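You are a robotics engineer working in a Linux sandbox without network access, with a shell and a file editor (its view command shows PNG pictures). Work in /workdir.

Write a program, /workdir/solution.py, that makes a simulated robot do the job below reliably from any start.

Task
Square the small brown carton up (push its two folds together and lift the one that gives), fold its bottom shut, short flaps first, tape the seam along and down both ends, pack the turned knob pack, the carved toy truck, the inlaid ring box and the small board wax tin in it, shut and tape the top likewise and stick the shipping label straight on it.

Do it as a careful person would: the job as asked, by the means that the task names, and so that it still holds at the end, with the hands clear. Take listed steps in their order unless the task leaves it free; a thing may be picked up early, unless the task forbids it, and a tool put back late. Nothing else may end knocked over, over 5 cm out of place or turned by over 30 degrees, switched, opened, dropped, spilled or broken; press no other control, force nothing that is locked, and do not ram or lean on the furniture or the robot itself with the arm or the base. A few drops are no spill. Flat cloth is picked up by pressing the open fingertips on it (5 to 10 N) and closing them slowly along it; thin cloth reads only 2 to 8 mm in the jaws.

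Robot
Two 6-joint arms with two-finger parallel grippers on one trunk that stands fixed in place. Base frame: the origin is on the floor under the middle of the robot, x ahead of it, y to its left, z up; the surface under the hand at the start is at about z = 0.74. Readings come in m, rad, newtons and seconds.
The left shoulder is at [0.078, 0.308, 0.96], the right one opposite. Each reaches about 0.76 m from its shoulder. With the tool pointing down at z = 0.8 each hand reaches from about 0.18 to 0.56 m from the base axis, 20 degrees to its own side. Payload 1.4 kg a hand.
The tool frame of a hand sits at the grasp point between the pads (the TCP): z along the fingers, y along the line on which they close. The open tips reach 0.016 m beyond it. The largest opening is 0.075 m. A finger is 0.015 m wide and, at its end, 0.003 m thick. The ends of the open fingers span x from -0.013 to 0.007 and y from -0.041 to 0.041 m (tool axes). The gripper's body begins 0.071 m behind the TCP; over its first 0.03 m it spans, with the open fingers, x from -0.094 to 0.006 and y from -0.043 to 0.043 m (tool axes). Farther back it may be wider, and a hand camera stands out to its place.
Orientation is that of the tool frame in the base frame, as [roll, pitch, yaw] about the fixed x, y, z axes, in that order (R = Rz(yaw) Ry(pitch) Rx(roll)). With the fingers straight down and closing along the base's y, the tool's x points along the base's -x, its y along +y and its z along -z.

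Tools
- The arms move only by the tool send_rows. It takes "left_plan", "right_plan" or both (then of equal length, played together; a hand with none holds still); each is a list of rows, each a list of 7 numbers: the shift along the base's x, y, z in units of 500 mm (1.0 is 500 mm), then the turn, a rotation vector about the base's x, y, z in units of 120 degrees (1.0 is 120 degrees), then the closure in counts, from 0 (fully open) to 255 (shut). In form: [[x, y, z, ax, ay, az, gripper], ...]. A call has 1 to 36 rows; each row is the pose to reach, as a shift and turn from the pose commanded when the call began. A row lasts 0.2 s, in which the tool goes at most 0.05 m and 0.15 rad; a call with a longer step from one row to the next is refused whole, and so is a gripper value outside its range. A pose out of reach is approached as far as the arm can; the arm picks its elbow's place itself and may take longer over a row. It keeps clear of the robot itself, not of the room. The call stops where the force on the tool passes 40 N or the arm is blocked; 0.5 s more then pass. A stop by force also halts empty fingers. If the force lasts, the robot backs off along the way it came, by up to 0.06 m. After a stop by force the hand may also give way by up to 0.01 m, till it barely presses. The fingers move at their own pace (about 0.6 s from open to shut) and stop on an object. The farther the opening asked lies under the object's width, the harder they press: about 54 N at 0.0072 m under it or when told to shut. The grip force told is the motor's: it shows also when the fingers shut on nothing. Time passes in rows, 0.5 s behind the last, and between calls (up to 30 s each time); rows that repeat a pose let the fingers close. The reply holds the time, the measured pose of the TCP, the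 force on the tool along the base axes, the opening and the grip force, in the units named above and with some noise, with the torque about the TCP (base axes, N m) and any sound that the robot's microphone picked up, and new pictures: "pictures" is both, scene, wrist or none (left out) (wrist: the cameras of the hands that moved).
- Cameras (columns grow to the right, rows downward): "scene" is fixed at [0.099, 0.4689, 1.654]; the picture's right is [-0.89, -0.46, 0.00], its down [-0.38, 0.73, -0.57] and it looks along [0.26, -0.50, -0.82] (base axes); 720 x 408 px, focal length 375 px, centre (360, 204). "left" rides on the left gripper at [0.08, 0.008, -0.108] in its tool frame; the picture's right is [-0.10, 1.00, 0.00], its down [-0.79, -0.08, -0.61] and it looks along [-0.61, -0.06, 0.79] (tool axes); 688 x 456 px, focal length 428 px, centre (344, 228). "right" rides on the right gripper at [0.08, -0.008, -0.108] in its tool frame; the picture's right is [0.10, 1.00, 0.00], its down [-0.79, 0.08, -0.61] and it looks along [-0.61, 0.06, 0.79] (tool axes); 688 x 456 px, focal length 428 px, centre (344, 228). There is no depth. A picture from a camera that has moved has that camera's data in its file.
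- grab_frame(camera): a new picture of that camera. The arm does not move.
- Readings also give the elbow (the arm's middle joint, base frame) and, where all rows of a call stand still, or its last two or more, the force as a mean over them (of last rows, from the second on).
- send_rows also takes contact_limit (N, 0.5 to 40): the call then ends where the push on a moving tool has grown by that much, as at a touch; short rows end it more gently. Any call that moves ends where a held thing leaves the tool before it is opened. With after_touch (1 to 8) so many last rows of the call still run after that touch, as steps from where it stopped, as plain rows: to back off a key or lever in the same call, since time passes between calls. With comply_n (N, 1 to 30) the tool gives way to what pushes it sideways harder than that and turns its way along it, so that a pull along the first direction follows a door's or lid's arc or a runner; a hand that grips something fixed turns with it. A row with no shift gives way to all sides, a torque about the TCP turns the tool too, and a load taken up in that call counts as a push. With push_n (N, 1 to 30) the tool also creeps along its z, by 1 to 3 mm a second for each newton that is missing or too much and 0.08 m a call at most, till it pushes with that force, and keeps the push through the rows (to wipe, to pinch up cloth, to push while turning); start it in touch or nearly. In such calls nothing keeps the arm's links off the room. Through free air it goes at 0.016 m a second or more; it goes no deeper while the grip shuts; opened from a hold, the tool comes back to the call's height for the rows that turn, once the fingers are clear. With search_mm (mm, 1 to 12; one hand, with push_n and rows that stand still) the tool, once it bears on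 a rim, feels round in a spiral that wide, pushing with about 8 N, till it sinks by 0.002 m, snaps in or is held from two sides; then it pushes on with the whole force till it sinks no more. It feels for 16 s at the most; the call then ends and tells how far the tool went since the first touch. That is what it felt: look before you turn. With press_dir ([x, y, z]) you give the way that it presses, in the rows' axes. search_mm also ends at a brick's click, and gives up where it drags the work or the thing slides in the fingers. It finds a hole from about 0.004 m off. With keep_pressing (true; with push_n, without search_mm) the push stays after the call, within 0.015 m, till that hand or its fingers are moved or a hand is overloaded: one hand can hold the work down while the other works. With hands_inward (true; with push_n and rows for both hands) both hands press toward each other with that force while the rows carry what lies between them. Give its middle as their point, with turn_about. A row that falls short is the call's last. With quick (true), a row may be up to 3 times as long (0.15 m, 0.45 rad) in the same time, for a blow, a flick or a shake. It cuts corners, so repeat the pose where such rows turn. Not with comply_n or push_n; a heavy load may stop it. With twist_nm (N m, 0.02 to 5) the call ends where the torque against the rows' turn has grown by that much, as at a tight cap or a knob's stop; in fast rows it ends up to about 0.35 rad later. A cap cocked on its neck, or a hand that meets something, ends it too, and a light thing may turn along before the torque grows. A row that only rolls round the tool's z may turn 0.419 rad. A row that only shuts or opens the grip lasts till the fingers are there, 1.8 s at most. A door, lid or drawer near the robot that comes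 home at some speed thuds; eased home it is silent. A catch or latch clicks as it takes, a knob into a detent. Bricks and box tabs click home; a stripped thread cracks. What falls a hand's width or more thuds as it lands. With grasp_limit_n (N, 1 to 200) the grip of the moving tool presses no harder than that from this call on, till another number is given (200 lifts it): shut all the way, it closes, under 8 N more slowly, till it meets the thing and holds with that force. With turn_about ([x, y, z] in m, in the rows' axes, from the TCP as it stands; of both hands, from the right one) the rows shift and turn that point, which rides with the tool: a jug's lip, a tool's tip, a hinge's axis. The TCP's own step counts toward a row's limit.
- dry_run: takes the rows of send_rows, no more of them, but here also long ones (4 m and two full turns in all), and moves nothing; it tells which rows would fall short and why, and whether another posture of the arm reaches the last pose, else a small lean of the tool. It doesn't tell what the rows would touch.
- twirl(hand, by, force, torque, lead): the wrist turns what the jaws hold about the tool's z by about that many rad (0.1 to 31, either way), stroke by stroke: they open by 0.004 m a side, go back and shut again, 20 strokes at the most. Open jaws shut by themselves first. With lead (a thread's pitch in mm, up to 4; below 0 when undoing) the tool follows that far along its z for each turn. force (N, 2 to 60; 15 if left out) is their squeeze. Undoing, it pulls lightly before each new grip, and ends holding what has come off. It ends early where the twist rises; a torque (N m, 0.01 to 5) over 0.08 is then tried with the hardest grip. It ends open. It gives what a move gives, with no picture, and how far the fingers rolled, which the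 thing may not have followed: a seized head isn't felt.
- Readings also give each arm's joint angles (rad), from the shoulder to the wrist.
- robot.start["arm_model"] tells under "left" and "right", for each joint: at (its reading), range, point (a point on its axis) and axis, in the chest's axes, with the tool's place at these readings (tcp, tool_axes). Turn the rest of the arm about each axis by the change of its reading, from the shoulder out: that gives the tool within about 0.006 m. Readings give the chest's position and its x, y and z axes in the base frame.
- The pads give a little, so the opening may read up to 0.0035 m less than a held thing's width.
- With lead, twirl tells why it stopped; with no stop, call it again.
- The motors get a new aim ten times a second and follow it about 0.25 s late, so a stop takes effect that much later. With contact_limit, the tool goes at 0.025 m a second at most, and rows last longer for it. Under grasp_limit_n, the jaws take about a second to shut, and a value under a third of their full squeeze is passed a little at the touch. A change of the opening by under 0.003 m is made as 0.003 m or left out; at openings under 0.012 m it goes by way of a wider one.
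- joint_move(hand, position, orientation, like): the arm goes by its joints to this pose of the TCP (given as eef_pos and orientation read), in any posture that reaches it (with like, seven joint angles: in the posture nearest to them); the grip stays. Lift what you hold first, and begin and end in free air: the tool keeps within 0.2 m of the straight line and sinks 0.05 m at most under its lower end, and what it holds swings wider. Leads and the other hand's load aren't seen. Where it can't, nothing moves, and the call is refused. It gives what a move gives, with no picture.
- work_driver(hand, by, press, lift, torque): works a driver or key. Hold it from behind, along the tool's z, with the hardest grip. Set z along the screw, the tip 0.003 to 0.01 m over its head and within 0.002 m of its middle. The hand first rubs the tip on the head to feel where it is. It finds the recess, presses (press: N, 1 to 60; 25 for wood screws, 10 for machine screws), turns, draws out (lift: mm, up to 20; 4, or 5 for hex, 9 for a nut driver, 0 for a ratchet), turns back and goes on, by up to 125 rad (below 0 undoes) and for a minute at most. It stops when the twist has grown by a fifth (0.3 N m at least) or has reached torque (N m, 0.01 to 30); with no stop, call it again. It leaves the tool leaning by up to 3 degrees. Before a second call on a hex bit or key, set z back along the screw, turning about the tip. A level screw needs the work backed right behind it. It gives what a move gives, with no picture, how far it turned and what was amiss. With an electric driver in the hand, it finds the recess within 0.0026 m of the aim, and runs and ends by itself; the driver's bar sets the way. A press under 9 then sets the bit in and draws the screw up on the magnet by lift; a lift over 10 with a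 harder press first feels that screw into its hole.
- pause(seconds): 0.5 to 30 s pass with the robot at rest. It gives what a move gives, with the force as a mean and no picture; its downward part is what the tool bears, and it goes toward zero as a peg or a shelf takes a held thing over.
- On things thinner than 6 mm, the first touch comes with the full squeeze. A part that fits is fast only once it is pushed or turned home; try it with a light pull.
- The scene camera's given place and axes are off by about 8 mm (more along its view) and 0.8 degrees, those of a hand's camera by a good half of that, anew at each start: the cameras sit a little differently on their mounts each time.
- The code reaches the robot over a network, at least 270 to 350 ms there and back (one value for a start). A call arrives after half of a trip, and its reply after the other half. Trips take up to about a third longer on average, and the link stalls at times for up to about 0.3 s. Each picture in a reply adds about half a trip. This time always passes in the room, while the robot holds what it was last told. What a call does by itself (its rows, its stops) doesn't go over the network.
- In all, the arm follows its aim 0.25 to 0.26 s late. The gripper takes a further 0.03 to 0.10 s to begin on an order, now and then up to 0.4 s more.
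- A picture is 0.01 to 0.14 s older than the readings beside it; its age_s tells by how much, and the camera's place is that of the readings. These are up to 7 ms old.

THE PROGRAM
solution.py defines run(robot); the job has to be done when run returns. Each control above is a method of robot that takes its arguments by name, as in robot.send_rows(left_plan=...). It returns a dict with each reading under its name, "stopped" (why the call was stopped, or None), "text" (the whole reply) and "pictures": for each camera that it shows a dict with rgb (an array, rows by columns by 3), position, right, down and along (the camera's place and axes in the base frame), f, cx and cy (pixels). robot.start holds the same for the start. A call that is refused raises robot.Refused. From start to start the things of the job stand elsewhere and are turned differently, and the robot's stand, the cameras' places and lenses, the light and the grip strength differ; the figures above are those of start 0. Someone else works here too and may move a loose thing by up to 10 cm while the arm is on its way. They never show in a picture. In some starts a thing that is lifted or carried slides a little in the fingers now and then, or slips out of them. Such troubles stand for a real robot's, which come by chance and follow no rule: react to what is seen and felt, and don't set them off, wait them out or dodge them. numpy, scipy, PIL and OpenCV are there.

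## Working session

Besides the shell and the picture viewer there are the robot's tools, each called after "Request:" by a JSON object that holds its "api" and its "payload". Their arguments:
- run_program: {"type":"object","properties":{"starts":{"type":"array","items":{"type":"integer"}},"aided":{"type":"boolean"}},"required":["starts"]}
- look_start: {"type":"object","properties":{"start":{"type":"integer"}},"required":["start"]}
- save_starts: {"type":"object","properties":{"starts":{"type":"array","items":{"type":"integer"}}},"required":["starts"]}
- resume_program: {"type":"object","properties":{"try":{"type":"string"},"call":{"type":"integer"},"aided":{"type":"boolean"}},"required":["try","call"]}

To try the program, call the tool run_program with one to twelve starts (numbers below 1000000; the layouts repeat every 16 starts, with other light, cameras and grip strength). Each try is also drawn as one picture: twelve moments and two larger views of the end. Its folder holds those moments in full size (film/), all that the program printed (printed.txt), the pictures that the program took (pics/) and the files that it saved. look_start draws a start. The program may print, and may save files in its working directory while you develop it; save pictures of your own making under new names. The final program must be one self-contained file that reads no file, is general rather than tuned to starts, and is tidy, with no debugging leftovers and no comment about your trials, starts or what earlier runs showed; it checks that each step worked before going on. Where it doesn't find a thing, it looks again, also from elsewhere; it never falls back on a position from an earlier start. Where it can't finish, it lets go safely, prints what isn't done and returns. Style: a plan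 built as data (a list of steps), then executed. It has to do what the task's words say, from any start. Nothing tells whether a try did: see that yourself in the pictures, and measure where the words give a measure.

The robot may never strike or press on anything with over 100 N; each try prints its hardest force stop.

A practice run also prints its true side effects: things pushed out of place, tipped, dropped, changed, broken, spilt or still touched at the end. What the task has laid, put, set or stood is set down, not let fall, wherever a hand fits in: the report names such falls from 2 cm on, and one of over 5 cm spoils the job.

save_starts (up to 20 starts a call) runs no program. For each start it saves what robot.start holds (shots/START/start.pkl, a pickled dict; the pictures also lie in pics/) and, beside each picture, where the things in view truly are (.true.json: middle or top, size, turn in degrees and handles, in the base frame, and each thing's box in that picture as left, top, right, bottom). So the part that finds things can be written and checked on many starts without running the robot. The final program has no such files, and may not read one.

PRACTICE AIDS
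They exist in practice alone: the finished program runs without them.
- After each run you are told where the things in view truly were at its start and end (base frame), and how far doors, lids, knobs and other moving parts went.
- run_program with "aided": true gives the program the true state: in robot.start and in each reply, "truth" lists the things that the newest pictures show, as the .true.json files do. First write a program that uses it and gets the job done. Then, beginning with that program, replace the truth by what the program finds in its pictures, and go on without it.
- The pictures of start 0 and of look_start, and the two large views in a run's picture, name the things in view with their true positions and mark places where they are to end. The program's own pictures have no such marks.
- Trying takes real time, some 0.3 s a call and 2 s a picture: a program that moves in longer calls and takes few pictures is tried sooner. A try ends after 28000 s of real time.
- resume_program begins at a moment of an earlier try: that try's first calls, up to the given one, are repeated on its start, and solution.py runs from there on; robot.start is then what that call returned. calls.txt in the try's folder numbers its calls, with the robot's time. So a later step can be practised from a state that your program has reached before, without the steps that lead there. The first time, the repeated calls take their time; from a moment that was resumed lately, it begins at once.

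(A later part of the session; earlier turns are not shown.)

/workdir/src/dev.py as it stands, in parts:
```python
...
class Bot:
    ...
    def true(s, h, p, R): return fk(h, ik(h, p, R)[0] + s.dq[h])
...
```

```bash
cd /workdir; ls; ls src tools runs; cat src/kin.py; cat src/bot.py
```

```text
__pycache__
pics
runs
shots
solution.py
src
start0
tools
runs:
002_start7
003_start7
004_start15
004_start9
005_start15
005_start9
006_start9
007_start9
008_start9
009_start9
010_start9
011_start9
012_start25
012_start3
012_start9
013_start9
014_start9
015_start9
016_start9
017_start9
018_start9
019_start9

src:
base0.py
bot.py
dev.py
dev2.py
e1.py
e2.py
e3.py
e4.py
e5.py
e6.py
e7.py
e8.py
e9.py
kin.py
vis0.py

tools:
ba.py
body.py
cal1.py
cal2.py
common.py
crop.py
dry.py
fr.py
lay.py
mk.sh
pnp.py
sheet.py
top.py
x.sh
import math, time, pickle
import numpy as np
import cv2
from scipy.spatial.transform import Rotation as Rot

TABLE = 0.74
DOWN = np.array([[-1., 0, 0], [0, 1, 0], [0, 0, -1]])
HANDS = ('left', 'right')
SIDE = {'left': 1, 'right': -1}
rad, deg = math.radians, math.degrees
def V(*a): return np.array(a, float)
def rotv(v): return Rot.from_rotvec(v).as_matrix()
def logR(R): return Rot.from_matrix(R).as_rotvec()
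def Rx(a): c, s = math.cos(a), math.sin(a); return np.array([[1, 0, 0], [0, c, -s], [0, s, c]])
def Ry(a): c, s = math.cos(a), math.sin(a); return np.array([[c, 0, s], [0, 1, 0], [-s, 0, c]])
def Rz(a): c, s = math.cos(a), math.sin(a); return np.array([[c, -s, 0], [s, c, 0], [0, 0, 1]])
def unit(v): return np.asarray(v, float) / np.linalg.norm(v)
norm = np.linalg.norm
Q_LO = V(-2.583, -1.536, 0.035, -1.536, 0.035, -2.059)
Q_HI = V(3.019, 2.059, 3.054, 1.536, 3.107, 2.059)
UPPER, FORE, FORE_UP, WRIST = 0.264, math.hypot(0.245, 0.06), math.atan2(0.06, 0.245), 0.074
TCP_OFF = V(0.044, 0, 0.1663)
def fk(h, q, full=False):
    s = SIDE[h]; Z = Rz(-s * q[0])
    sh = V(0.06, 0.3 * s, 0.96) + Z[:, 0] * 0.02
    a = q[1]; el = sh + Z @ V(math.sin(a), 0, math.cos(a)) * UPPER
    a += q[2] - math.pi / 2; wr = el + Z @ V(math.cos(a - FORE_UP), 0, -math.sin(a - FORE_UP)) * FORE
    A = Z @ Ry(a + q[3] - math.pi / 2); w = wr - A[:, 2] * WRIST
    B = A @ Rx(s * (q[4] - math.pi / 2)); R = B @ Rz(s * q[5]) @ DOWN
    p = w + R @ TCP_OFF
    if full: return p, R, np.array([V(0.06, 0.3 * s, 0.96), sh, el, wr, w, w]), np.array([V(0, 0, -s), Z[:, 1], Z[:, 1], Z[:, 1], s * A[:, 0], s * B[:, 2]])
    return p, R
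def jac(h, q):
    p, R, P, A = fk(h, q, True)
    return np.vstack([np.cross(A, p - P).T, A.T])
def ik(h, p, R):
    """Joint angles and the margin to the nearest joint limit (negative: out of reach)."""
    s = SIDE[h]; w = p - R @ TCP_OFF - V(0.06, 0.3 * s, 0.96)
    yaw = math.atan2(w[1], w[0]); M = Rz(-yaw) @ R @ DOWN
    a5 = -math.asin(max(-1, min(1, M[1, 2]))); pitch = math.atan2(M[0, 2], M[2, 2]); a6 = math.atan2(M[1, 0], M[1, 1])
    x = math.hypot(w[0], w[1]) - 0.02 + WRIST * math.sin(pitch); z = w[2] + WRIST * math.cos(pitch)
    d = math.hypot(x, z); c = (d * d - UPPER ** 2 - FORE ** 2) / (2 * UPPER * FORE)
    bend = math.acos(max(-1, min(1, c)))
    q2 = math.atan2(x, z) - math.atan2(FORE * math.sin(bend), UPPER + FORE * math.cos(bend)); q3 = bend + FORE_UP
    q = V(-s * yaw, q2, q3, pitch - q2 - q3 + math.pi, s * a5 + math.pi / 2, s * a6)
    return q, min((q - Q_LO).min(), (Q_HI - q).min(), (UPPER + FORE - d) * 10)
def tool(az=0, tilt=0, roll=0): return Rz(rad(az)) @ Ry(-rad(tilt)) @ DOWN @ Rz(rad(roll))
STIFF = V(65, 65, 65, 12, 10, 10)
def lean(h, p, R, *loads):
    """The pose to aim at so that the hand stays at (p, R) while it exerts the forces: (point in the tool frame, force)."""
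    q = ik(h, p, R)[0]
    w = sum(np.r_[F, np.cross(R @ a, F)] for a, F in loads)
    return fk(h, q + jac(h, q).T @ w / STIFF)
DRAG = V(4.5, 10, 8.5, 7.5, 6, 7) / 1000
TIP = V(-0.002, 0, 0.016)
class Trouble(Exception): pass
class Way:
    """A waypoint: the tool point `pt` at p, the tool turned to R, exerting the force F there. None keeps what is."""
    def __init__(s, p=None, R=None, grip=None, F=(0, 0, 0), pt=TIP, joints=False):
        s.p, s.R, s.grip, s.F, s.pt, s.joints = p, R, grip, V(*F), pt, joints
class Arm:
    def __init__(s, h, reply):
        s.h = h; s.dq = np.zeros(6); s.load = None
        s.grip = 0 if reply[h + '_finger_gap'] > 0.07 else 255
        s.take(reply); s.reset()
    def take(s, reply):
        h = s.h
        s.read = V(*reply[h + '_eef_pos']), Rot.from_euler('xyz', reply[h + '_orientation']).as_matrix()
        s.q_read = ik(h, *s.read)[0]
        s.gap = reply[h + '_finger_gap']; s.force = V(*reply[h + '_wrist_force'])
    def reset(s):
        s.cmd = s.read; s.q = s.q_read + s.dq; s.slip = np.zeros(6); s.trim = np.zeros(6); s.push = np.zeros(6)
    def pose(s, pt=TIP):
        p, R = fk(s.h, s.q_read + s.dq); return p + R @ pt, R
    def goal(s, pt=TIP):
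        p, R = fk(s.h, s.q); return p + R @ pt, R
    def give(s, q, pt, F):
        return jac(s.h, q).T @ np.r_[F, np.cross(fk(s.h, q)[1] @ pt, F)] / STIFF
    def solve(s, p, R, pt):
        q, margin = ik(s.h, p - R @ pt, R)
        if margin < 0 and norm(fk(s.h, q)[0] + R @ pt - p) > 1e-4 or min((q - s.dq - Q_LO).min(), (Q_HI - q + s.dq).min()) < 0:
            raise Trouble(f'the {s.h} arm cannot reach {np.round(p, 3)} {np.round(q, 2)}')
        return q
    def ends(s, w):
        p0, R0 = s.goal(w.pt)
        return p0, R0, p0 if w.p is None else V(*w.p), R0 if w.R is None else w.R
    def count(s, w, step, turn):
        p0, R0, p1, R1 = s.ends(w)
        n = max(norm(p1 - p0) / step, norm(logR(R1 @ R0.T)) / turn)
        return math.ceil(max(n, abs(s.solve(p1, R1, w.pt) - s.q).max() / turn, 1) - 1e-6)
    def rows(s, w, n):
        p0, R0, p1, R1 = s.ends(w); q0, q1 = s.q, s.solve(p1, R1, w.pt)
        push0, push1 = s.push, s.give(q1, w.pt, w.F); turn = logR(R1 @ R0.T); out = []
        if w.grip is not None: s.grip = w.grip
        for k in np.arange(1, n + 1) / n:
            q = q0 + (q1 - q0) * k if w.joints else s.solve(p0 + (p1 - p0) * k, rotv(turn * k) @ R0, w.pt)
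            s.slip = np.clip(s.slip + (q - s.q) / 0.003, -1, 1); s.trim = s.trim * np.exp(-abs(q - s.q) / 0.015)
            s.q, s.push = q, push0 + (push1 - push0) * k
            aim = q - s.dq + s.slip * DRAG + s.push + s.trim
            if s.load: aim = aim + s.give(q, s.load[0], V(0, 0, s.load[1]))
            out.append((*fk(s.h, np.clip(aim, Q_LO + 0.003, Q_HI - 0.003)), s.grip))
        return out
class Bot:
    def __init__(s, robot):
        s.robot = robot; s.last = robot.start
        s.arms = {h: Arm(h, robot.start) for h in HANDS}
        s.left, s.right = s.arms['left'], s.arms['right']
    def send(s, **kw):
        s.last = s.robot.send_rows(**kw)
        for a in s.arms.values(): a.take(s.last)
    def move(s, left=None, right=None, step=0.03, turn=0.12, hold=0, **kw):
        """Plays the hands' waypoints together. False where the call was stopped."""
        ways = {s.arms[h]: w if isinstance(w, list) else [w] for h, w in (('left', left), ('right', right)) if w}
        rows = {a: [] for a in ways}; before = {a: dict(vars(a)) for a in ways}
        try:
            for k in range(max(map(len, ways.values()))):
                now = {a: w[k] for a, w in ways.items() if k < len(w)}
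                n = max(a.count(w, step, turn) for a, w in now.items())
                for a in ways: rows[a] += a.rows(now[a], n) if a in now else rows[a][-1:] * n
        except Trouble:
            for a in ways: vars(a).update(before[a])
            raise
        fine = {a: [(*a.cmd, a.grip)] for a in ways}
        for k in range(len(rows[a])):
            n = math.ceil(max(max(norm(rows[a][k][0] - fine[a][-1][0]) / 0.048, norm(logR(rows[a][k][1] @ fine[a][-1][1].T)) / 0.145, 1e-3) for a in ways))
            for a in ways:
                (p0, R0, _), (p1, R1, grip) = fine[a][-1], rows[a][k]
                fine[a] += [(p0 + (p1 - p0) * j / n, rotv(logR(R1 @ R0.T) * j / n) @ R0, grip) for j in range(1, n + 1)]
        fine = {a: r[1:] + r[-1:] * hold for a, r in fine.items()}
        for k in range(0, len(fine[a]), 36):
            s.send(**{a.h + '_plan': [[*map(float, (p - a.cmd[0]) / 0.5), *map(float, logR(R @ a.cmd[1].T) / rad(120)), int(grip)]
                                      for p, R, grip in r[k:k + 36]] for a, r in fine.items()}, **kw)
            if s.last['stopped'] or 'out of reach' in s.last['text']:
                for a in ways: a.reset()
                return False
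            for a, r in fine.items(): a.cmd = r[k:k + 36][-1][:2]
        return True
    def settle(s, *hands, tol=0.0012, tries=2):
        """Takes out what is left between the goal and the readings, in free air."""
        for _ in range(tries):
            off = [s.arms[h] for h in hands if norm(s.arms[h].pose()[0] - s.arms[h].goal()[0]) > tol]
            if not off: return
            for a in off:
                miss = a.q - a.q_read - a.dq
                miss *= abs(miss) > 0.002
                slip = np.where(miss == 0, a.slip, np.sign(miss))
                a.trim = a.trim + miss * (0.5 + 0.5 * (slip * a.slip > 0.5)); a.slip = slip
            s.move(**{a.h: Way() for a in off}, hold=1)
```

```bash
cd /workdir; cat src/dev2.py; cat src/e8.py; cat tools/x.sh; cat tools/dry.py; cat tools/sheet.py; cat tools/crop.py
```

```text
DQ = {9: {'right': [0.48, -1.35, 1.37, -0.92, 0.66, -3.43], 'left': [-1.55, 0.12, 1.03, 2.88, -0.75, -1.78]},
      15: {'right': [-0.32, 0.36, -1.2, 3.05, 0.37, 0.26], 'left': [-0.85, -0.6, 1.12, 0.04, -0.6, -1.97]}}
import copy
def fmt(v, k=0): return '[' + ' '.join(f'{x:.{k}f}' for x in v) + ']'
class Dev(Bot):
    def __init__(s, robot, start=9, resume=None):
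        Bot.__init__(s, robot); s.n = 0; s.log = []; s.C, s.O = np.eye(3), V(0, 0, 0); s.quiet = False
        s.T = {t['name'].replace('small brown ', ''): t for t in robot.start.get('truth', [])}
        for h, a in s.arms.items(): a.dq = np.radians(DQ[start][h]); a.reset()
        if resume:
            s.log = [r for r in pickle.load(open(f'/workdir/runs/{resume[0]}/log.pkl', 'rb')) if r['n'] <= resume[1]]
            s.n = resume[1]
            for h, a in s.arms.items(): vars(a).update(s.log[-1]['arms'][h]); a.take(robot.start)
            for r in s.log: r['pictures'] = {}
    def note(s, r):
        s.n += 1; r = dict(r); r['n'] = s.n; s.log.append(r)
        if r.get('truth'): s.T = {t['name'].replace('small brown ', ''): t for t in r['truth']}
    def send(s, **kw):
        Bot.send(s, **kw); s.note(s.last)
        if s.last['stopped'] or 'reach' in s.last['text']: print('  NOTE', s.last['stopped'], [l[:150] for l in s.last['text'].split('\n') if 'reach' in l])
    def move(s, left=None, right=None, **kw):
        ok = Bot.move(s, left, right, **kw)
        s.log[-1]['arms'] = {h: copy.deepcopy(vars(a)) for h, a in s.arms.items()}
        if not s.quiet: s.say([h for h, w in (('left', left), ('right', right)) if w], [(w[-1] if isinstance(w, list) else w).pt for w in (left, right) if w])
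        return ok
    def say(s, hands=HANDS, pts=(TIP, TIP)):
        o = f'#{s.n}'
        for h, pt in zip(hands, pts):
            a = s.arms[h]; o += f" {h[0]} {fmt(s.C.T @ (a.pose(pt)[0] - s.O) * 1000)} F{fmt(s.C.T @ a.force)}" + (f' gap {a.gap*1000:.1f}' if 0.0005 < a.gap < 0.073 else '')
        print(o, s.state())
    def state(s):
        T = getattr(s, 'T', {})
        o = ' '.join(f"{''.join(w[0] for w in n.split()[1:-1])}{'W' if 'wall' in n else ''}={t['now']:.0f}" for n, t in sorted(T.items()) if 'now' in t and abs(t['now']) >= 0.5 and n != 'carton back wall')
        if 'carton' in T: o += f" c{fmt(V(*T['carton']['centre']) * 1000)} {T['carton']['yaw']:.0f} t{T['carton']['tilt']}"
        return o
    def pic(s, cam='scene'):
        r = s.robot.grab_frame(camera=cam); s.note(r); s.log[-1]['arms'] = {h: copy.deepcopy(vars(a)) for h, a in s.arms.items()}
        return r
    def frame(s, O, yaw): s.O, s.C = V(*O), Rz(rad(yaw))
    def W(s, x, y, z): return s.O + s.C @ V(x, y, z) / 1000
    def F(s, x, y, z): return s.C @ V(x, y, z)
def run(robot):
    b = make(robot)
    try: main(b)
    except Trouble as e: print('TROUBLE', e)
    finally: pickle.dump(b.log, open('log.pkl', 'wb'))
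def make(robot): return Dev(robot, 9, ('017_start9', 31))
def main(b):
    b.frame((0.489, -0.120, 0.74), -93); W, F = b.W, b.F
    Rr = b.C @ Ry(rad(25)) @ Rz(rad(90)) @ DOWN
    def arc(a, f=0, y=-30, out=0):
        r = rad(a); return Way(W(110 + 150 * math.cos(r) + (6 + out) * math.sin(r) - 4, y, max(4, 3 + 150 * math.sin(r) - out * math.cos(r) - 18)), Rr, F=F(-f * math.sin(r) - f * 0.5, 0, f * math.cos(r) * 0.5))
    b.move(right=Way(W(190, -30, 150)), hold=1)
    b.move(left=Way(W(65, -172, 8), F=F(2, -5, -7)), step=0.01, hold=1)
    b.move(left=Way(b.left.pose()[0], F=(0, 0, -8)), step=0.01, hold=1)
    b.pic()
    b.move(right=Way(W(190, -60, 150)), hold=1)
    if 'carton' in b.T: b.frame((*b.T['carton']['centre'][:2], 0.74), b.T['carton']['yaw'])
    Rr = b.C @ Ry(rad(25)) @ Rz(rad(90)) @ DOWN
    for top in (128, 134):
        b.move(right=[arc(a, 2) for a in np.arange(75, top + 1, 5)] + [arc(top, 2)], step=0.015, hold=2)
        b.move(right=[arc(a, 0) for a in np.arange(top, 72, -5)], step=0.015, hold=4)
    b.move(right=Way(), hold=30)
#!/bin/bash
# x.sh exp dryargs
cd /workdir; e=$1; shift; tools/mk.sh src/kin.py src/bot.py src/dev2.py src/$e.py && python3 tools/dry.py "$@"
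# runs solution.py against an ideal robot to catch slips before a real try
import runpy, sys, pickle, numpy as np
from scipy.spatial.transform import Rotation as Rot
class R:
    Refused=Exception
    def __init__(s,st): s.start=st; s.st=dict(st); s.st['truth']=st.get('truth',[]); s.st['stopped']=None
    def send_rows(s,**k):
        for h in('left','right'):
            if h+'_plan' in k:
                P=np.array(k[h+'_plan']);assert len(P)<=36
                s.st[h+'_eef_pos']=np.array(s.st[h+'_eef_pos'])+P[-1,:3]*0.5
                s.st[h+'_orientation']=(Rot.from_rotvec(P[-1,3:6]*np.radians(120))*Rot.from_euler('xyz',s.st[h+'_orientation'])).as_euler('xyz')
        return dict(s.st,text='')
    def grab_frame(s,**k): return dict(s.st)
    def pause(s,**k): return dict(s.st)
if len(sys.argv)>2: st=[a for a in pickle.load(open(f'/workdir/runs/{sys.argv[1]}/log.pkl','rb')) if a.get('n',-1)<=int(sys.argv[2]) and 'left_eef_pos' in a][-1]
else: st=pickle.load(open(f'/workdir/shots/{sys.argv[1]}/start.pkl','rb'))
import os,io,contextlib; os.chdir('/tmp'); o=io.StringIO()
with contextlib.redirect_stdout(o): runpy.run_path('/workdir/solution.py')['run'](R(st))
L=o.getvalue().split('\n')
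print('dry ok' if 'TROUBLE' not in o.getvalue() else '\n'.join(L[-3:]))
import sys
from PIL import Image, ImageDraw
# sheet.py out cols scale files...
out, cols, sc = sys.argv[1], int(sys.argv[2]), float(sys.argv[3])
ims = [Image.open(f).convert('RGB') for f in sys.argv[4:]]
ims = [i.resize((int(i.width*sc), int(i.height*sc)), Image.LANCZOS) for i in ims]
w = max(i.width for i in ims); h = max(i.height for i in ims)
W = Image.new('RGB', (w*cols, h*((len(ims)+cols-1)//cols)))
for k, i in enumerate(ims):
    ImageDraw.Draw(i).text((3, 3), sys.argv[4+k].split('/')[-1], fill=(255, 255, 0))
    W.paste(i, (k % cols*w, k//cols*h))
W.save(out)
import sys
from PIL import Image, ImageDraw
# crop.py cols scale x0 y0 x1 y1 files...
cols, sc = int(sys.argv[1]), float(sys.argv[2]); box = tuple(map(int, sys.argv[3:7])); fs = sys.argv[7:]
ims = [Image.open(f).convert('RGB').crop(box) for f in fs]
ims = [i.resize((int(i.width*sc), int(i.height*sc)), Image.LANCZOS) for i in ims]
w, h = ims[0].size
W = Image.new('RGB', (w*cols, h*((len(ims)+cols-1)//cols)))
for k, i in enumerate(ims):
    ImageDraw.Draw(i).text((3, 3), fs[k].split('/')[-1], fill=(255, 0, 255))
    W.paste(i, (k % cols*w, k//cols*h))
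W.save('/workdir/pics/a.png')
```

View /workdir/start0/pics/000_scene.png

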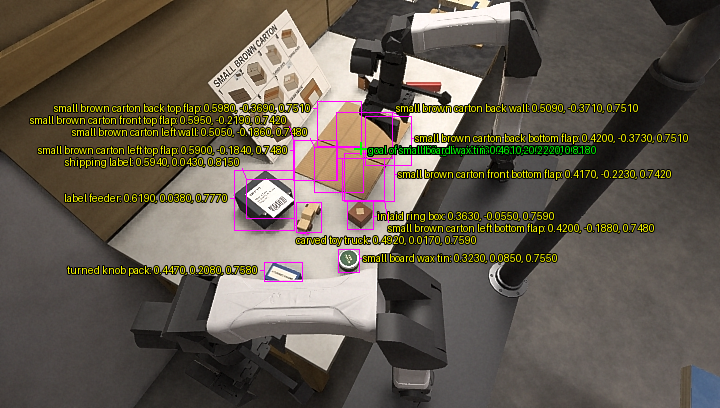

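View /workdir/pics/lay.png

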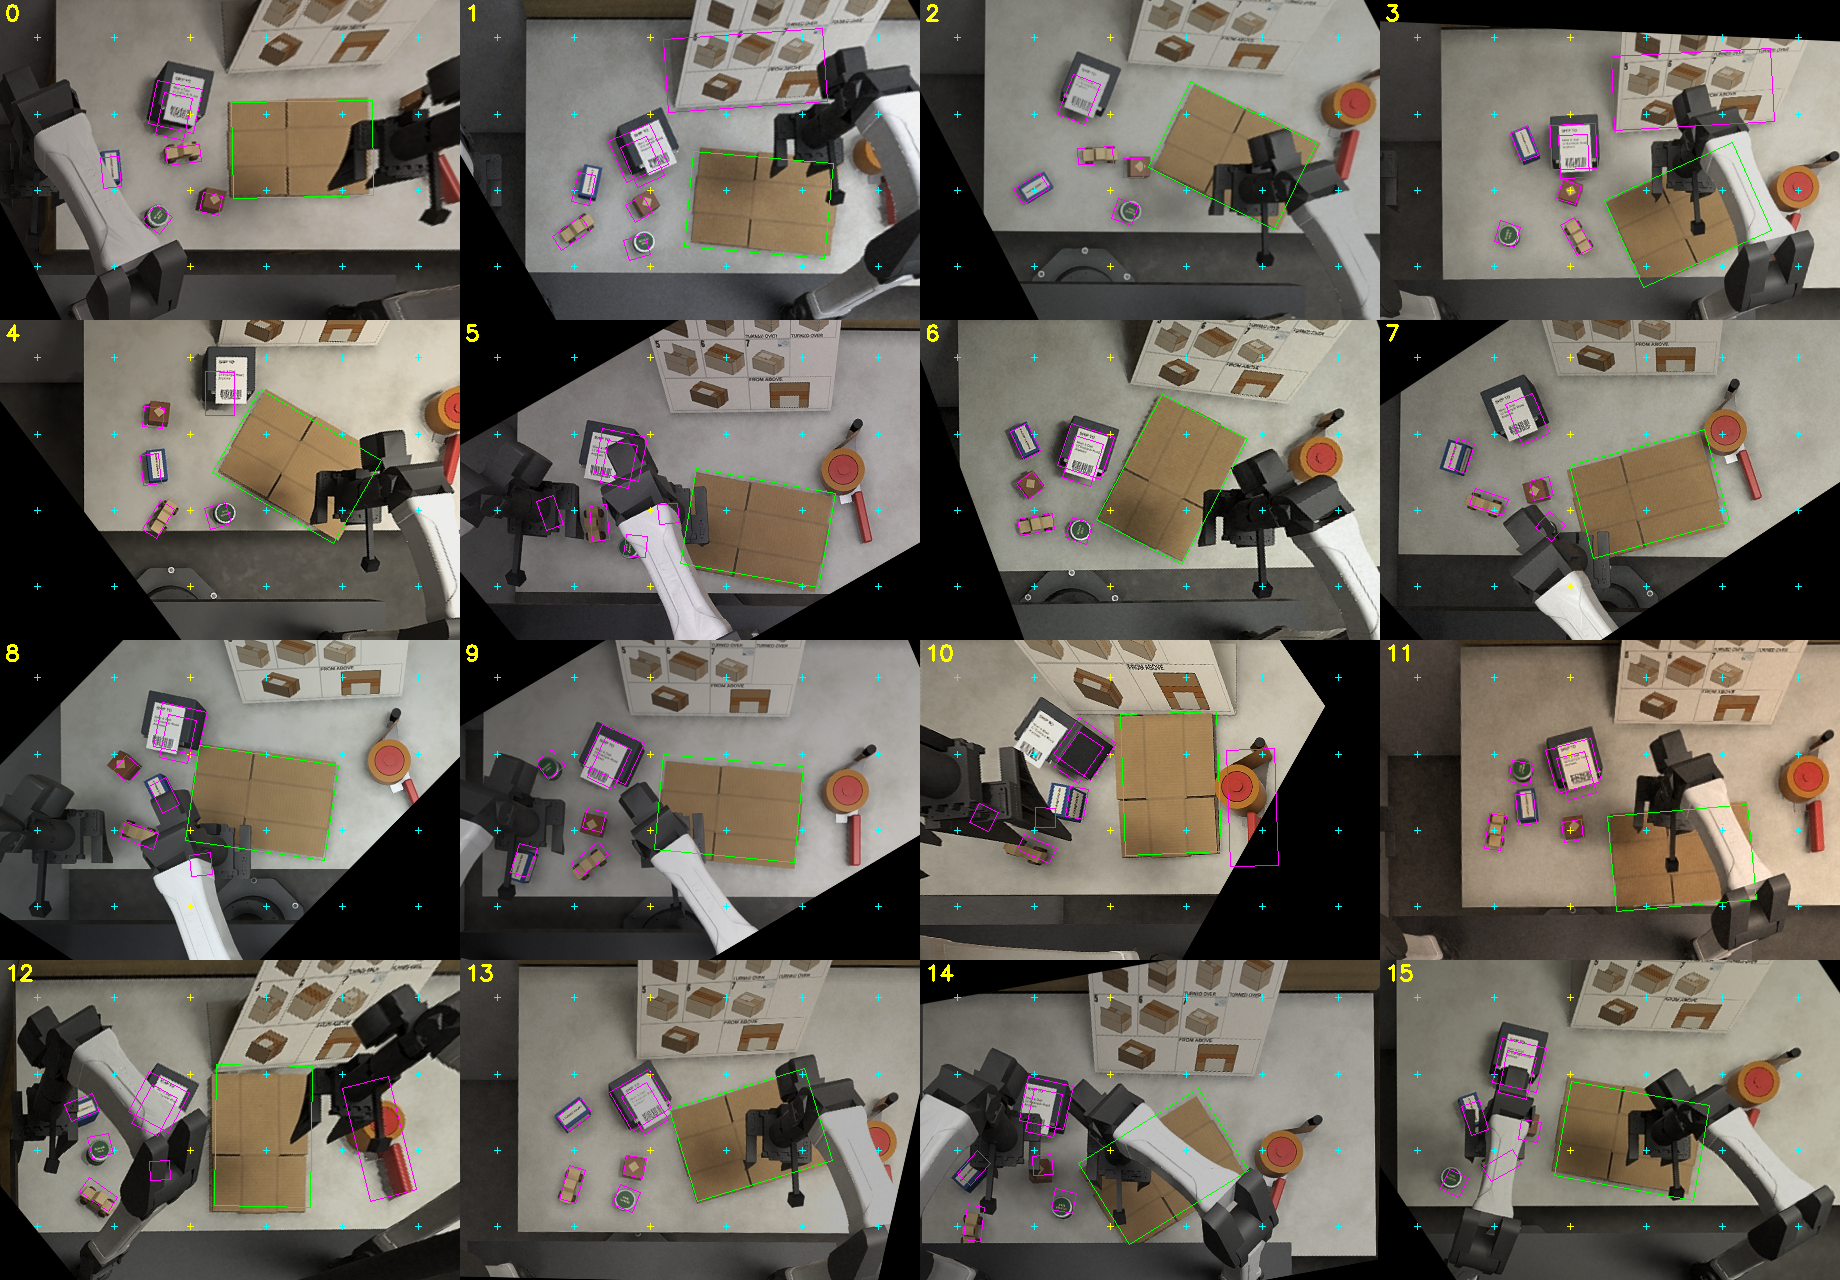

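```bash
cd /workdir; python3 - <<'E'
import json
for t in json.load(open('shots/9/pics/000_scene.true.json')):
    print(t)
E
ls runs/018_start9 runs/018_start9/film; cat runs/018_start9/printed.txt | tail -20
```

```text
time_s
things
runs/018_start9:
calls.txt
film
film.png
log.pkl
pics
printed.txt
solution.py

runs/018_start9/film:
00_23s.png
01_30s.png
02_37s.png
03_45s.png
04_52s.png
05_60s.png
06_72s.png
07_75s.png
08_80s.png
09_88s.png
10_100s.png
11_100s.png
#32 r [191 -30 150] F[-1 -4 0] bb=-1 bt=-1 lW=72 c[489 -120 742] -93 t0
  NOTE None ["left hand out of reach, approached as far as the arm can: row 1 (row 1: the arm would meet the robot's body; short by 0.024 m and 0.052 rad)"]
#33 l [47 -123 9] F[-3 -3 11] bb=-1 bt=-1 lW=72 c[489 -120 742] -93 t0
  NOTE None ["left hand out of reach, approached as far as the arm can: row 1 (row 1: the arm would meet the robot's body; short by 0.036 m and 0.105 rad)"]
#34 l [47 -123 9] F[-3 -2 10] bb=-1 bt=-1 lW=72 c[489 -120 742] -93 t0
#36 r [191 -59 147] F[-0 3 1] bb=-1 bt=-1 lW=72 rW=72 c[489 -121 742] -93 t0
#37 r [18 -36 108] F[2 -1 2] bb=-1 bt=-7 fb=3 lt=12 lW=134 rW=134 c[490 -124 744] -95 t3
#38 r [157 -29 129] F[-1 -3 -1] bb=-1 bt=-1 lb=0 lW=81 rW=81 c[490 -124 742] -95 t0
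#39 r [16 -35 108] F[9 -1 10] bb=-1 bt=-6 fb=3 lb=1 lt=10 lW=135 rb=-0 rW=135 c[491 -127 745] -96 t3
#40 r [154 -30 131] F[-1 -3 -1] bb=-1 bt=-1 lb=1 lW=87 rb=-0 rW=87 c[491 -127 742] -96 t0
#41 r [154 -29 131] F[-1 -2 0] bb=-1 bt=-1 lb=1 lW=87 rb=-0 rW=87 c[491 -127 742] -96 t0
```

```bash
cd /workdir; for r in runs/*; do echo $r $(ls $r/pics | wc -l); done; python3 - <<'E'
import json
for t in json.load(open('shots/9/pics/000_scene.true.json'))['things']:
    print(t)
E
cat src/e7.py | head -60; cat src/vis0.py
```

```text
runs/002_start7 6
runs/003_start7 24
runs/004_start15 8
runs/004_start9 8
runs/005_start15 56
runs/005_start9 56
runs/006_start9 36
runs/007_start9 32
runs/008_start9 10
runs/009_start9 4
runs/010_start9 14
runs/011_start9 4
runs/012_start25 6
runs/012_start3 6
runs/012_start9 6
runs/013_start9 10
runs/014_start9 10
runs/015_start9 4
runs/016_start9 2
runs/017_start9 4
runs/018_start9 2
runs/019_start9 0
{'name': 'small brown carton', 'centre': [0.464, -0.133, 0.742], 'size': [0.22, 0.101, 0.004], 'yaw': -95.0, 'tilt': 0, 'foot_top_z': [0.74, 0.743]}
{'name': 'turned knob pack', 'centre': [0.32, 0.332, 0.758], 'size': [0.08, 0.048, 0.036], 'yaw': -18.0, 'tilt': 0, 'foot_top_z': [0.74, 0.776], 'box': [135, 155, 181, 196]}
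{'name': 'small brown carton inside', 'top': [0.419, -0.129, 0.818], 'size': [0.208, 0.138], 'yaw': -95.0}
{'name': 'carved toy truck', 'centre': [0.323, 0.158, 0.759], 'size': [0.092, 0.044, 0.038], 'yaw': -51.0, 'tilt': 0, 'foot_top_z': [0.74, 0.778], 'box': [204, 202, 252, 229]}
{'name': 'inlaid ring box', 'centre': [0.426, 0.146, 0.759], 'size': [0.052, 0.052, 0.038], 'yaw': -104.0, 'tilt': 0, 'foot_top_z': [0.74, 0.778], 'box': [241, 156, 279, 194]}
{'name': 'small board wax tin', 'centre': [0.573, 0.263, 0.755], 'size': [0.056, 0.056, 0.03], 'yaw': -50.0, 'tilt': 0, 'foot_top_z': [0.74, 0.77], 'box': [238, 77, 266, 106]}
{'name': 'shipping label', 'centre': [0.575, 0.106, 0.815], 'size': [0.076, 0.114, 0.0], 'yaw': -115.0, 'tilt': 0, 'foot_top_z': [0.814, 0.816], 'box': [279, 87, 347, 147]}
{'name': 'small brown carton left bottom flap', 'centre': [0.382, -0.091, 0.748], 'handles': [[0.351, -0.112, 0.749]], 'moves': 'turns', 'axis': [-0.09, -1.0, 0.03], 'pivot': [0.42, -0.094, 0.748], 'now': 0.0, 'shut_open': [90.0, 0.0], 'box': [357, 241, 387, 289]}
{'name': 'small brown carton front bottom flap', 'centre': [0.375, -0.125, 0.742], 'handles': [[0.349, -0.087, 0.742]], 'moves': 'turns', 'axis': [0.09, 1.0, 0.0], 'pivot': [0.413, -0.129, 0.742], 'now': 0.0, 'shut_open': [90.0, 0.0], 'box': [359, 261, 392, 312]}
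{'name': 'small brown carton left wall', 'centre': [0.467, -0.098, 0.748], 'moves': 'turns', 'axis': [-1.0, 0.09, 0.0], 'pivot': [0.46, -0.173, 0.749], 'now': 2.0, 'shut_open': [90.0, 0.0], 'box': [348, 181, 415, 260]}
{'name': 'small brown carton back bottom flap', 'centre': [0.362, -0.274, 0.751], 'handles': [[0.329, -0.307, 0.751]], 'moves': 'turns', 'axis': [-0.09, -1.0, 0.0], 'pivot': [0.4, -0.278, 0.751], 'now': 0.0, 'shut_open': [90.0, 0.0], 'box': [367, 262, 477, 359]}
{'name': 'small brown carton left top flap', 'centre': [0.552, -0.106, 0.748], 'handles': [[0.581, -0.109, 0.748]], 'moves': 'turns', 'axis': [0.09, 1.0, -0.03], 'pivot': [0.514, -0.103, 0.748], 'now': 0.0, 'shut_open': [90.0, 0.0], 'box': [357, 153, 435, 221]}
{'name': 'small brown carton back wall', 'centre': [0.45, -0.283, 0.751], 'moves': 'turns', 'axis': [-1.0, 0.09, 0.0], 'pivot': [0.44, -0.392, 0.749], 'now': 178.0, 'shut_open': [90.0, 0.0], 'box': [387, 221, 507, 327]}
{'name': 'small brown carton front top flap', 'centre': [0.552, -0.141, 0.742], 'handles': [[0.582, -0.144, 0.742]], 'moves': 'turns', 'axis': [-0.09, -1.0, 0.0], 'pivot': [0.514, -0.138, 0.742], 'now': 0.0, 'shut_open': [90.0, 0.0], 'box': [379, 153, 438, 221]}
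{'name': 'label feeder', 'centre': [0.599, 0.095, 0.777], 'size': [0.12, 0.118, 0.075], 'yaw': -115.0, 'tilt': 0, 'foot_top_z': [0.74, 0.815], 'box': [285, 72, 364, 156]}
{'name': 'small brown carton back top flap', 'centre': [0.538, -0.291, 0.751], 'handles': [[0.568, -0.293, 0.751]], 'moves': 'turns', 'axis': [0.09, 1.0, 0.0], 'pivot': [0.5, -0.287, 0.751], 'now': 0.0, 'shut_open': [90.0, 0.0], 'box': [418, 193, 525, 284]}
def run(robot):
    rng = np.random.default_rng(1); out = []
    rd = lambda r, h: (np.array(r[h + '_eef_pos']), Rot.from_euler('xyz', r[h + '_orientation']).as_matrix())
    cmd = {h: rd(robot.start, h) for h in HANDS}
    qc = {h: ik(h, *cmd[h])[0] for h in HANDS}
    for k in range(48):
        args = {}; new = {}
        for h in HANDS:
            while True:
                if k % 4 == 0:
                    p = V(rng.uniform(0.28, 0.5), SIDE[h] * rng.uniform(0.2, 0.42), rng.uniform(0.88, 1.0))
                    q, m = ik(h, p, tool(rng.uniform(-20, 20), rng.uniform(0, 40), rng.uniform(-30, 30)))
                    if m > 0.15: break
                else:
                    q = qc[h] + rng.uniform(-1, 1, 6) * 0.06; break
            new[h] = q
        n = max(2, *[math.ceil(abs(new[h] - qc[h]).max() / 0.06) for h in HANDS])
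        for h in HANDS:
            P = [fk(h, qc[h] + (new[h] - qc[h]) * j / n) for j in range(1, n + 1)]
            args[h + '_plan'] = [[*map(float, (p - cmd[h][0]) / 0.5), *map(float, logR(R @ cmd[h][1].T) / rad(120)), 0] for p, R in P]
            cmd[h] = P[-1]
        r = robot.send_rows(**args)
        r2 = robot.pause(seconds=0.5) if k % 6 == 0 else None
        qc = new
        out.append((dict(qc), {a: r[a] for a in r if a != 'pictures'}, r2 and {a: r2[a] for a in r2 if a != 'pictures'}))
        if r['stopped'] or 'reach' in r['text']: print(k, r['text'][-200:]); break
    pickle.dump(out, open('id.pkl', 'wb'))
CL, CW, CH, CT = 0.22, 0.15, 0.101, 0.0035
FL_LONG, FL_SHORT, SLOT = 0.0755, 0.0755, 0.0035
def carton_boxes(skew, flaps):
    """Boxes (centre, axes, half) in the front wall's frame (origin on its outer face). flaps: bottom F,R,B,L then top F,R,B,L."""
    c, s = math.cos(skew), math.sin(skew)
    P = [V(-CL / 2, 0, CT), V(CL / 2, 0, CT)]
    P += [P[1] + CW * V(c, 0, s), P[0] + CW * V(c, 0, s)]
    out = []; Y = V(0, 1, 0)
    for i in range(4):
        a, b = P[i], P[(i + 1) % 4]; w = np.linalg.norm(b - a); u = (b - a) / w
        n = np.cross(u, Y); long = i % 2 == 0
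        hh = CH / 2 if long else CH / 2 - CT
        out.append(((a + b) / 2 - n * CT / 2, np.c_[u, Y, n], V(w / 2, hh, CT / 2)))
        for k, sg in enumerate((-1, 1)):
            f = flaps[4 * k + i]; ln = FL_LONG if long else FL_SHORT
            d = sg * Y * math.cos(f) + n * math.sin(f); m = n * math.cos(f) - sg * Y * math.sin(f)
            out.append(((a + b) / 2 + sg * hh * Y + d * ln / 2 - m * CT / 2, np.c_[u, d, m], V(w / 2 - SLOT, ln / 2, CT / 2)))
    return out
def placed(boxes, R, t): return [(R @ c + t, R @ A, h) for c, A, h in boxes]
SIGNS = np.array([[a, b, c] for a in (-1, 1) for b in (-1, 1) for c in (-1, 1)], float)
EDGES = [(i, j) for i in range(8) for j in range(i) if bin(i ^ j).count('1') == 1]
def corners(boxes): return np.array([c + (SIGNS * h) @ A.T for c, A, h in boxes])
class View:
    def __init__(s, pic):
        s.rgb = pic['rgb']; s.f = pic['f']; s.c = V(pic['cx'] - 0.5, pic['cy'] - 0.5)
        u, _, vt = np.linalg.svd(np.array([pic['right'], pic['down'], pic['along']]).T)
        s.R = u @ vt; s.p = V(*pic['position'])
    def px(s, X):
        v = (np.asarray(X) - s.p) @ s.R
        return v[..., :2] / np.maximum(v[..., 2:], 0.01) * s.f + s.c
    def ray(s, uv):
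        uv = (np.asarray(uv, float) - s.c) / s.f
        return np.concatenate([uv, np.ones_like(uv[..., :1])], -1) @ s.R.T
    def on_z(s, uv, z):
        d = s.ray(uv)
        return s.p + d * ((z - s.p[2]) / d[..., 2:])
def ray_hits(o, D, boxes):
    """Least t at which each ray o + t D meets a box (inf: none)."""
    best = np.full(len(D), np.inf)
    for c, A, h in boxes:
        oo = (o - c) @ A; dd = D @ A; dd[np.abs(dd) < 1e-9] = 1e-9
        a = (-h - oo) / dd; b = (h - oo) / dd
        t0 = np.minimum(a, b).max(1); t1 = np.maximum(a, b).min(1)
        best = np.where((t0 < t1) & (t0 > 0), np.minimum(best, t0), best)
    return best
def outline(view, boxes, gap=0.008):
    """Samples on the outline: (box, corner i, corner j, share), outward normals."""
    C = corners(boxes); S = []
    for b in range(len(boxes)):
        for i, j in EDGES:
            n = int(np.linalg.norm(C[b, i] - C[b, j]) / gap)
            S += [(b, i, j, (k + 0.5) / n) for k in range(n)]
    S = np.array(S); ix = S[:, :3].astype(int)
    A, B = C[ix[:, 0], ix[:, 1]], C[ix[:, 0], ix[:, 2]]
    X = A + (B - A) * S[:, 3:]; uv = view.px(X); d = view.px(X + (B - A) * 0.01) - uv
    d /= np.linalg.norm(d, axis=1)[:, None] + 1e-9; n = d[:, ::-1] * [1, -1]
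    hit = lambda k: np.isfinite(ray_hits(view.p, view.ray(uv + n * k), boxes))
    a, b, a2, b2 = hit(0.15), hit(-0.15), hit(4), hit(-4)
    ok = (a != b) & (a2 == a) & (b2 == b) & (((X - view.p) @ view.R[:, 2]) > 0.03)
    n[a] *= -1
    return S[ok], n[ok]
def at(boxes, S):
    C = corners(boxes); ix = S[:, :3].astype(int)
    return C[ix[:, 0], ix[:, 1]] * (1 - S[:, 3:]) + C[ix[:, 0], ix[:, 2]] * S[:, 3:]
def seek(field, uv, n, reach, w=3):
    """Offset along n of the step from 1 to 0 in field (nan: unknown)."""
    k = np.arange(-reach - w, reach + w + 1)
    g = (uv[:, None] + n[:, None] * k[None, :, None]).astype('float32')
    prof = cv2.remap(field, g[..., 0], g[..., 1], cv2.INTER_LINEAR, borderMode=cv2.BORDER_CONSTANT, borderValue=np.nan)
    m = 2 * reach + 1
    sc = sum(prof[:, w - j:w - j + m] - prof[:, w + j:w + j + m] for j in range(1, w + 1)) / w
    sc = np.nan_to_num(sc, nan=-1)
    i = np.argmax(sc - 0.3 * np.abs(k[w:-w]) / reach, 1).clip(1, m - 2); r = np.arange(len(uv))
    a, b, c = sc[r, i - 1], sc[r, i], sc[r, i + 1]
    return i - reach + np.clip(0.5 * (c - a) / np.maximum(2 * b - a - c, 1e-3), -1, 1), (b > 0.5) & (np.minimum(a, c) > 0)ls: cannot access 'runs/019_start9/pics': No such file or directory
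```

```bash
cd /workdir; ls runs/006_start9/pics runs/007_start9/pics runs/008_start9/pics runs/009_start9/pics runs/010_start9/pics | grep -v json | tr '\n' ' '; python3 tools/sheet.py pics/a.png 3 0.8 $(ls runs/006_start9/pics/*.png | head -12)
```

```text
runs/006_start9/pics: 000_left.png 000_right.png 000_scene.png 001_right.png 002_right.png 004_right.png 005_right.png 007_right.png 008_right.png 014_scene.png 016_scene.png 018_scene.png 020_scene.png 022_scene.png 024_scene.png 026_scene.png 028_scene.png 031_scene.png  runs/007_start9/pics: 000_left.png 000_right.png 000_scene.png 008_right.png 009_scene.png 010_right.png 012_scene.png 015_right.png 017_scene.png 019_right.png 021_scene.png 022_right.png 023_scene.png 025_scene.png 027_scene.png 029_scene.png  runs/008_start9/pics: 021_scene.png 025_scene.png 029_scene.png 037_scene.png 041_scene.png  runs/009_start9/pics: 027_scene.png 029_scene.png  runs/010_start9/pics: 000_left.png 000_right.png 000_scene.png 008_scene.png 010_scene.png 012_scene.png 014_scene.png 
```

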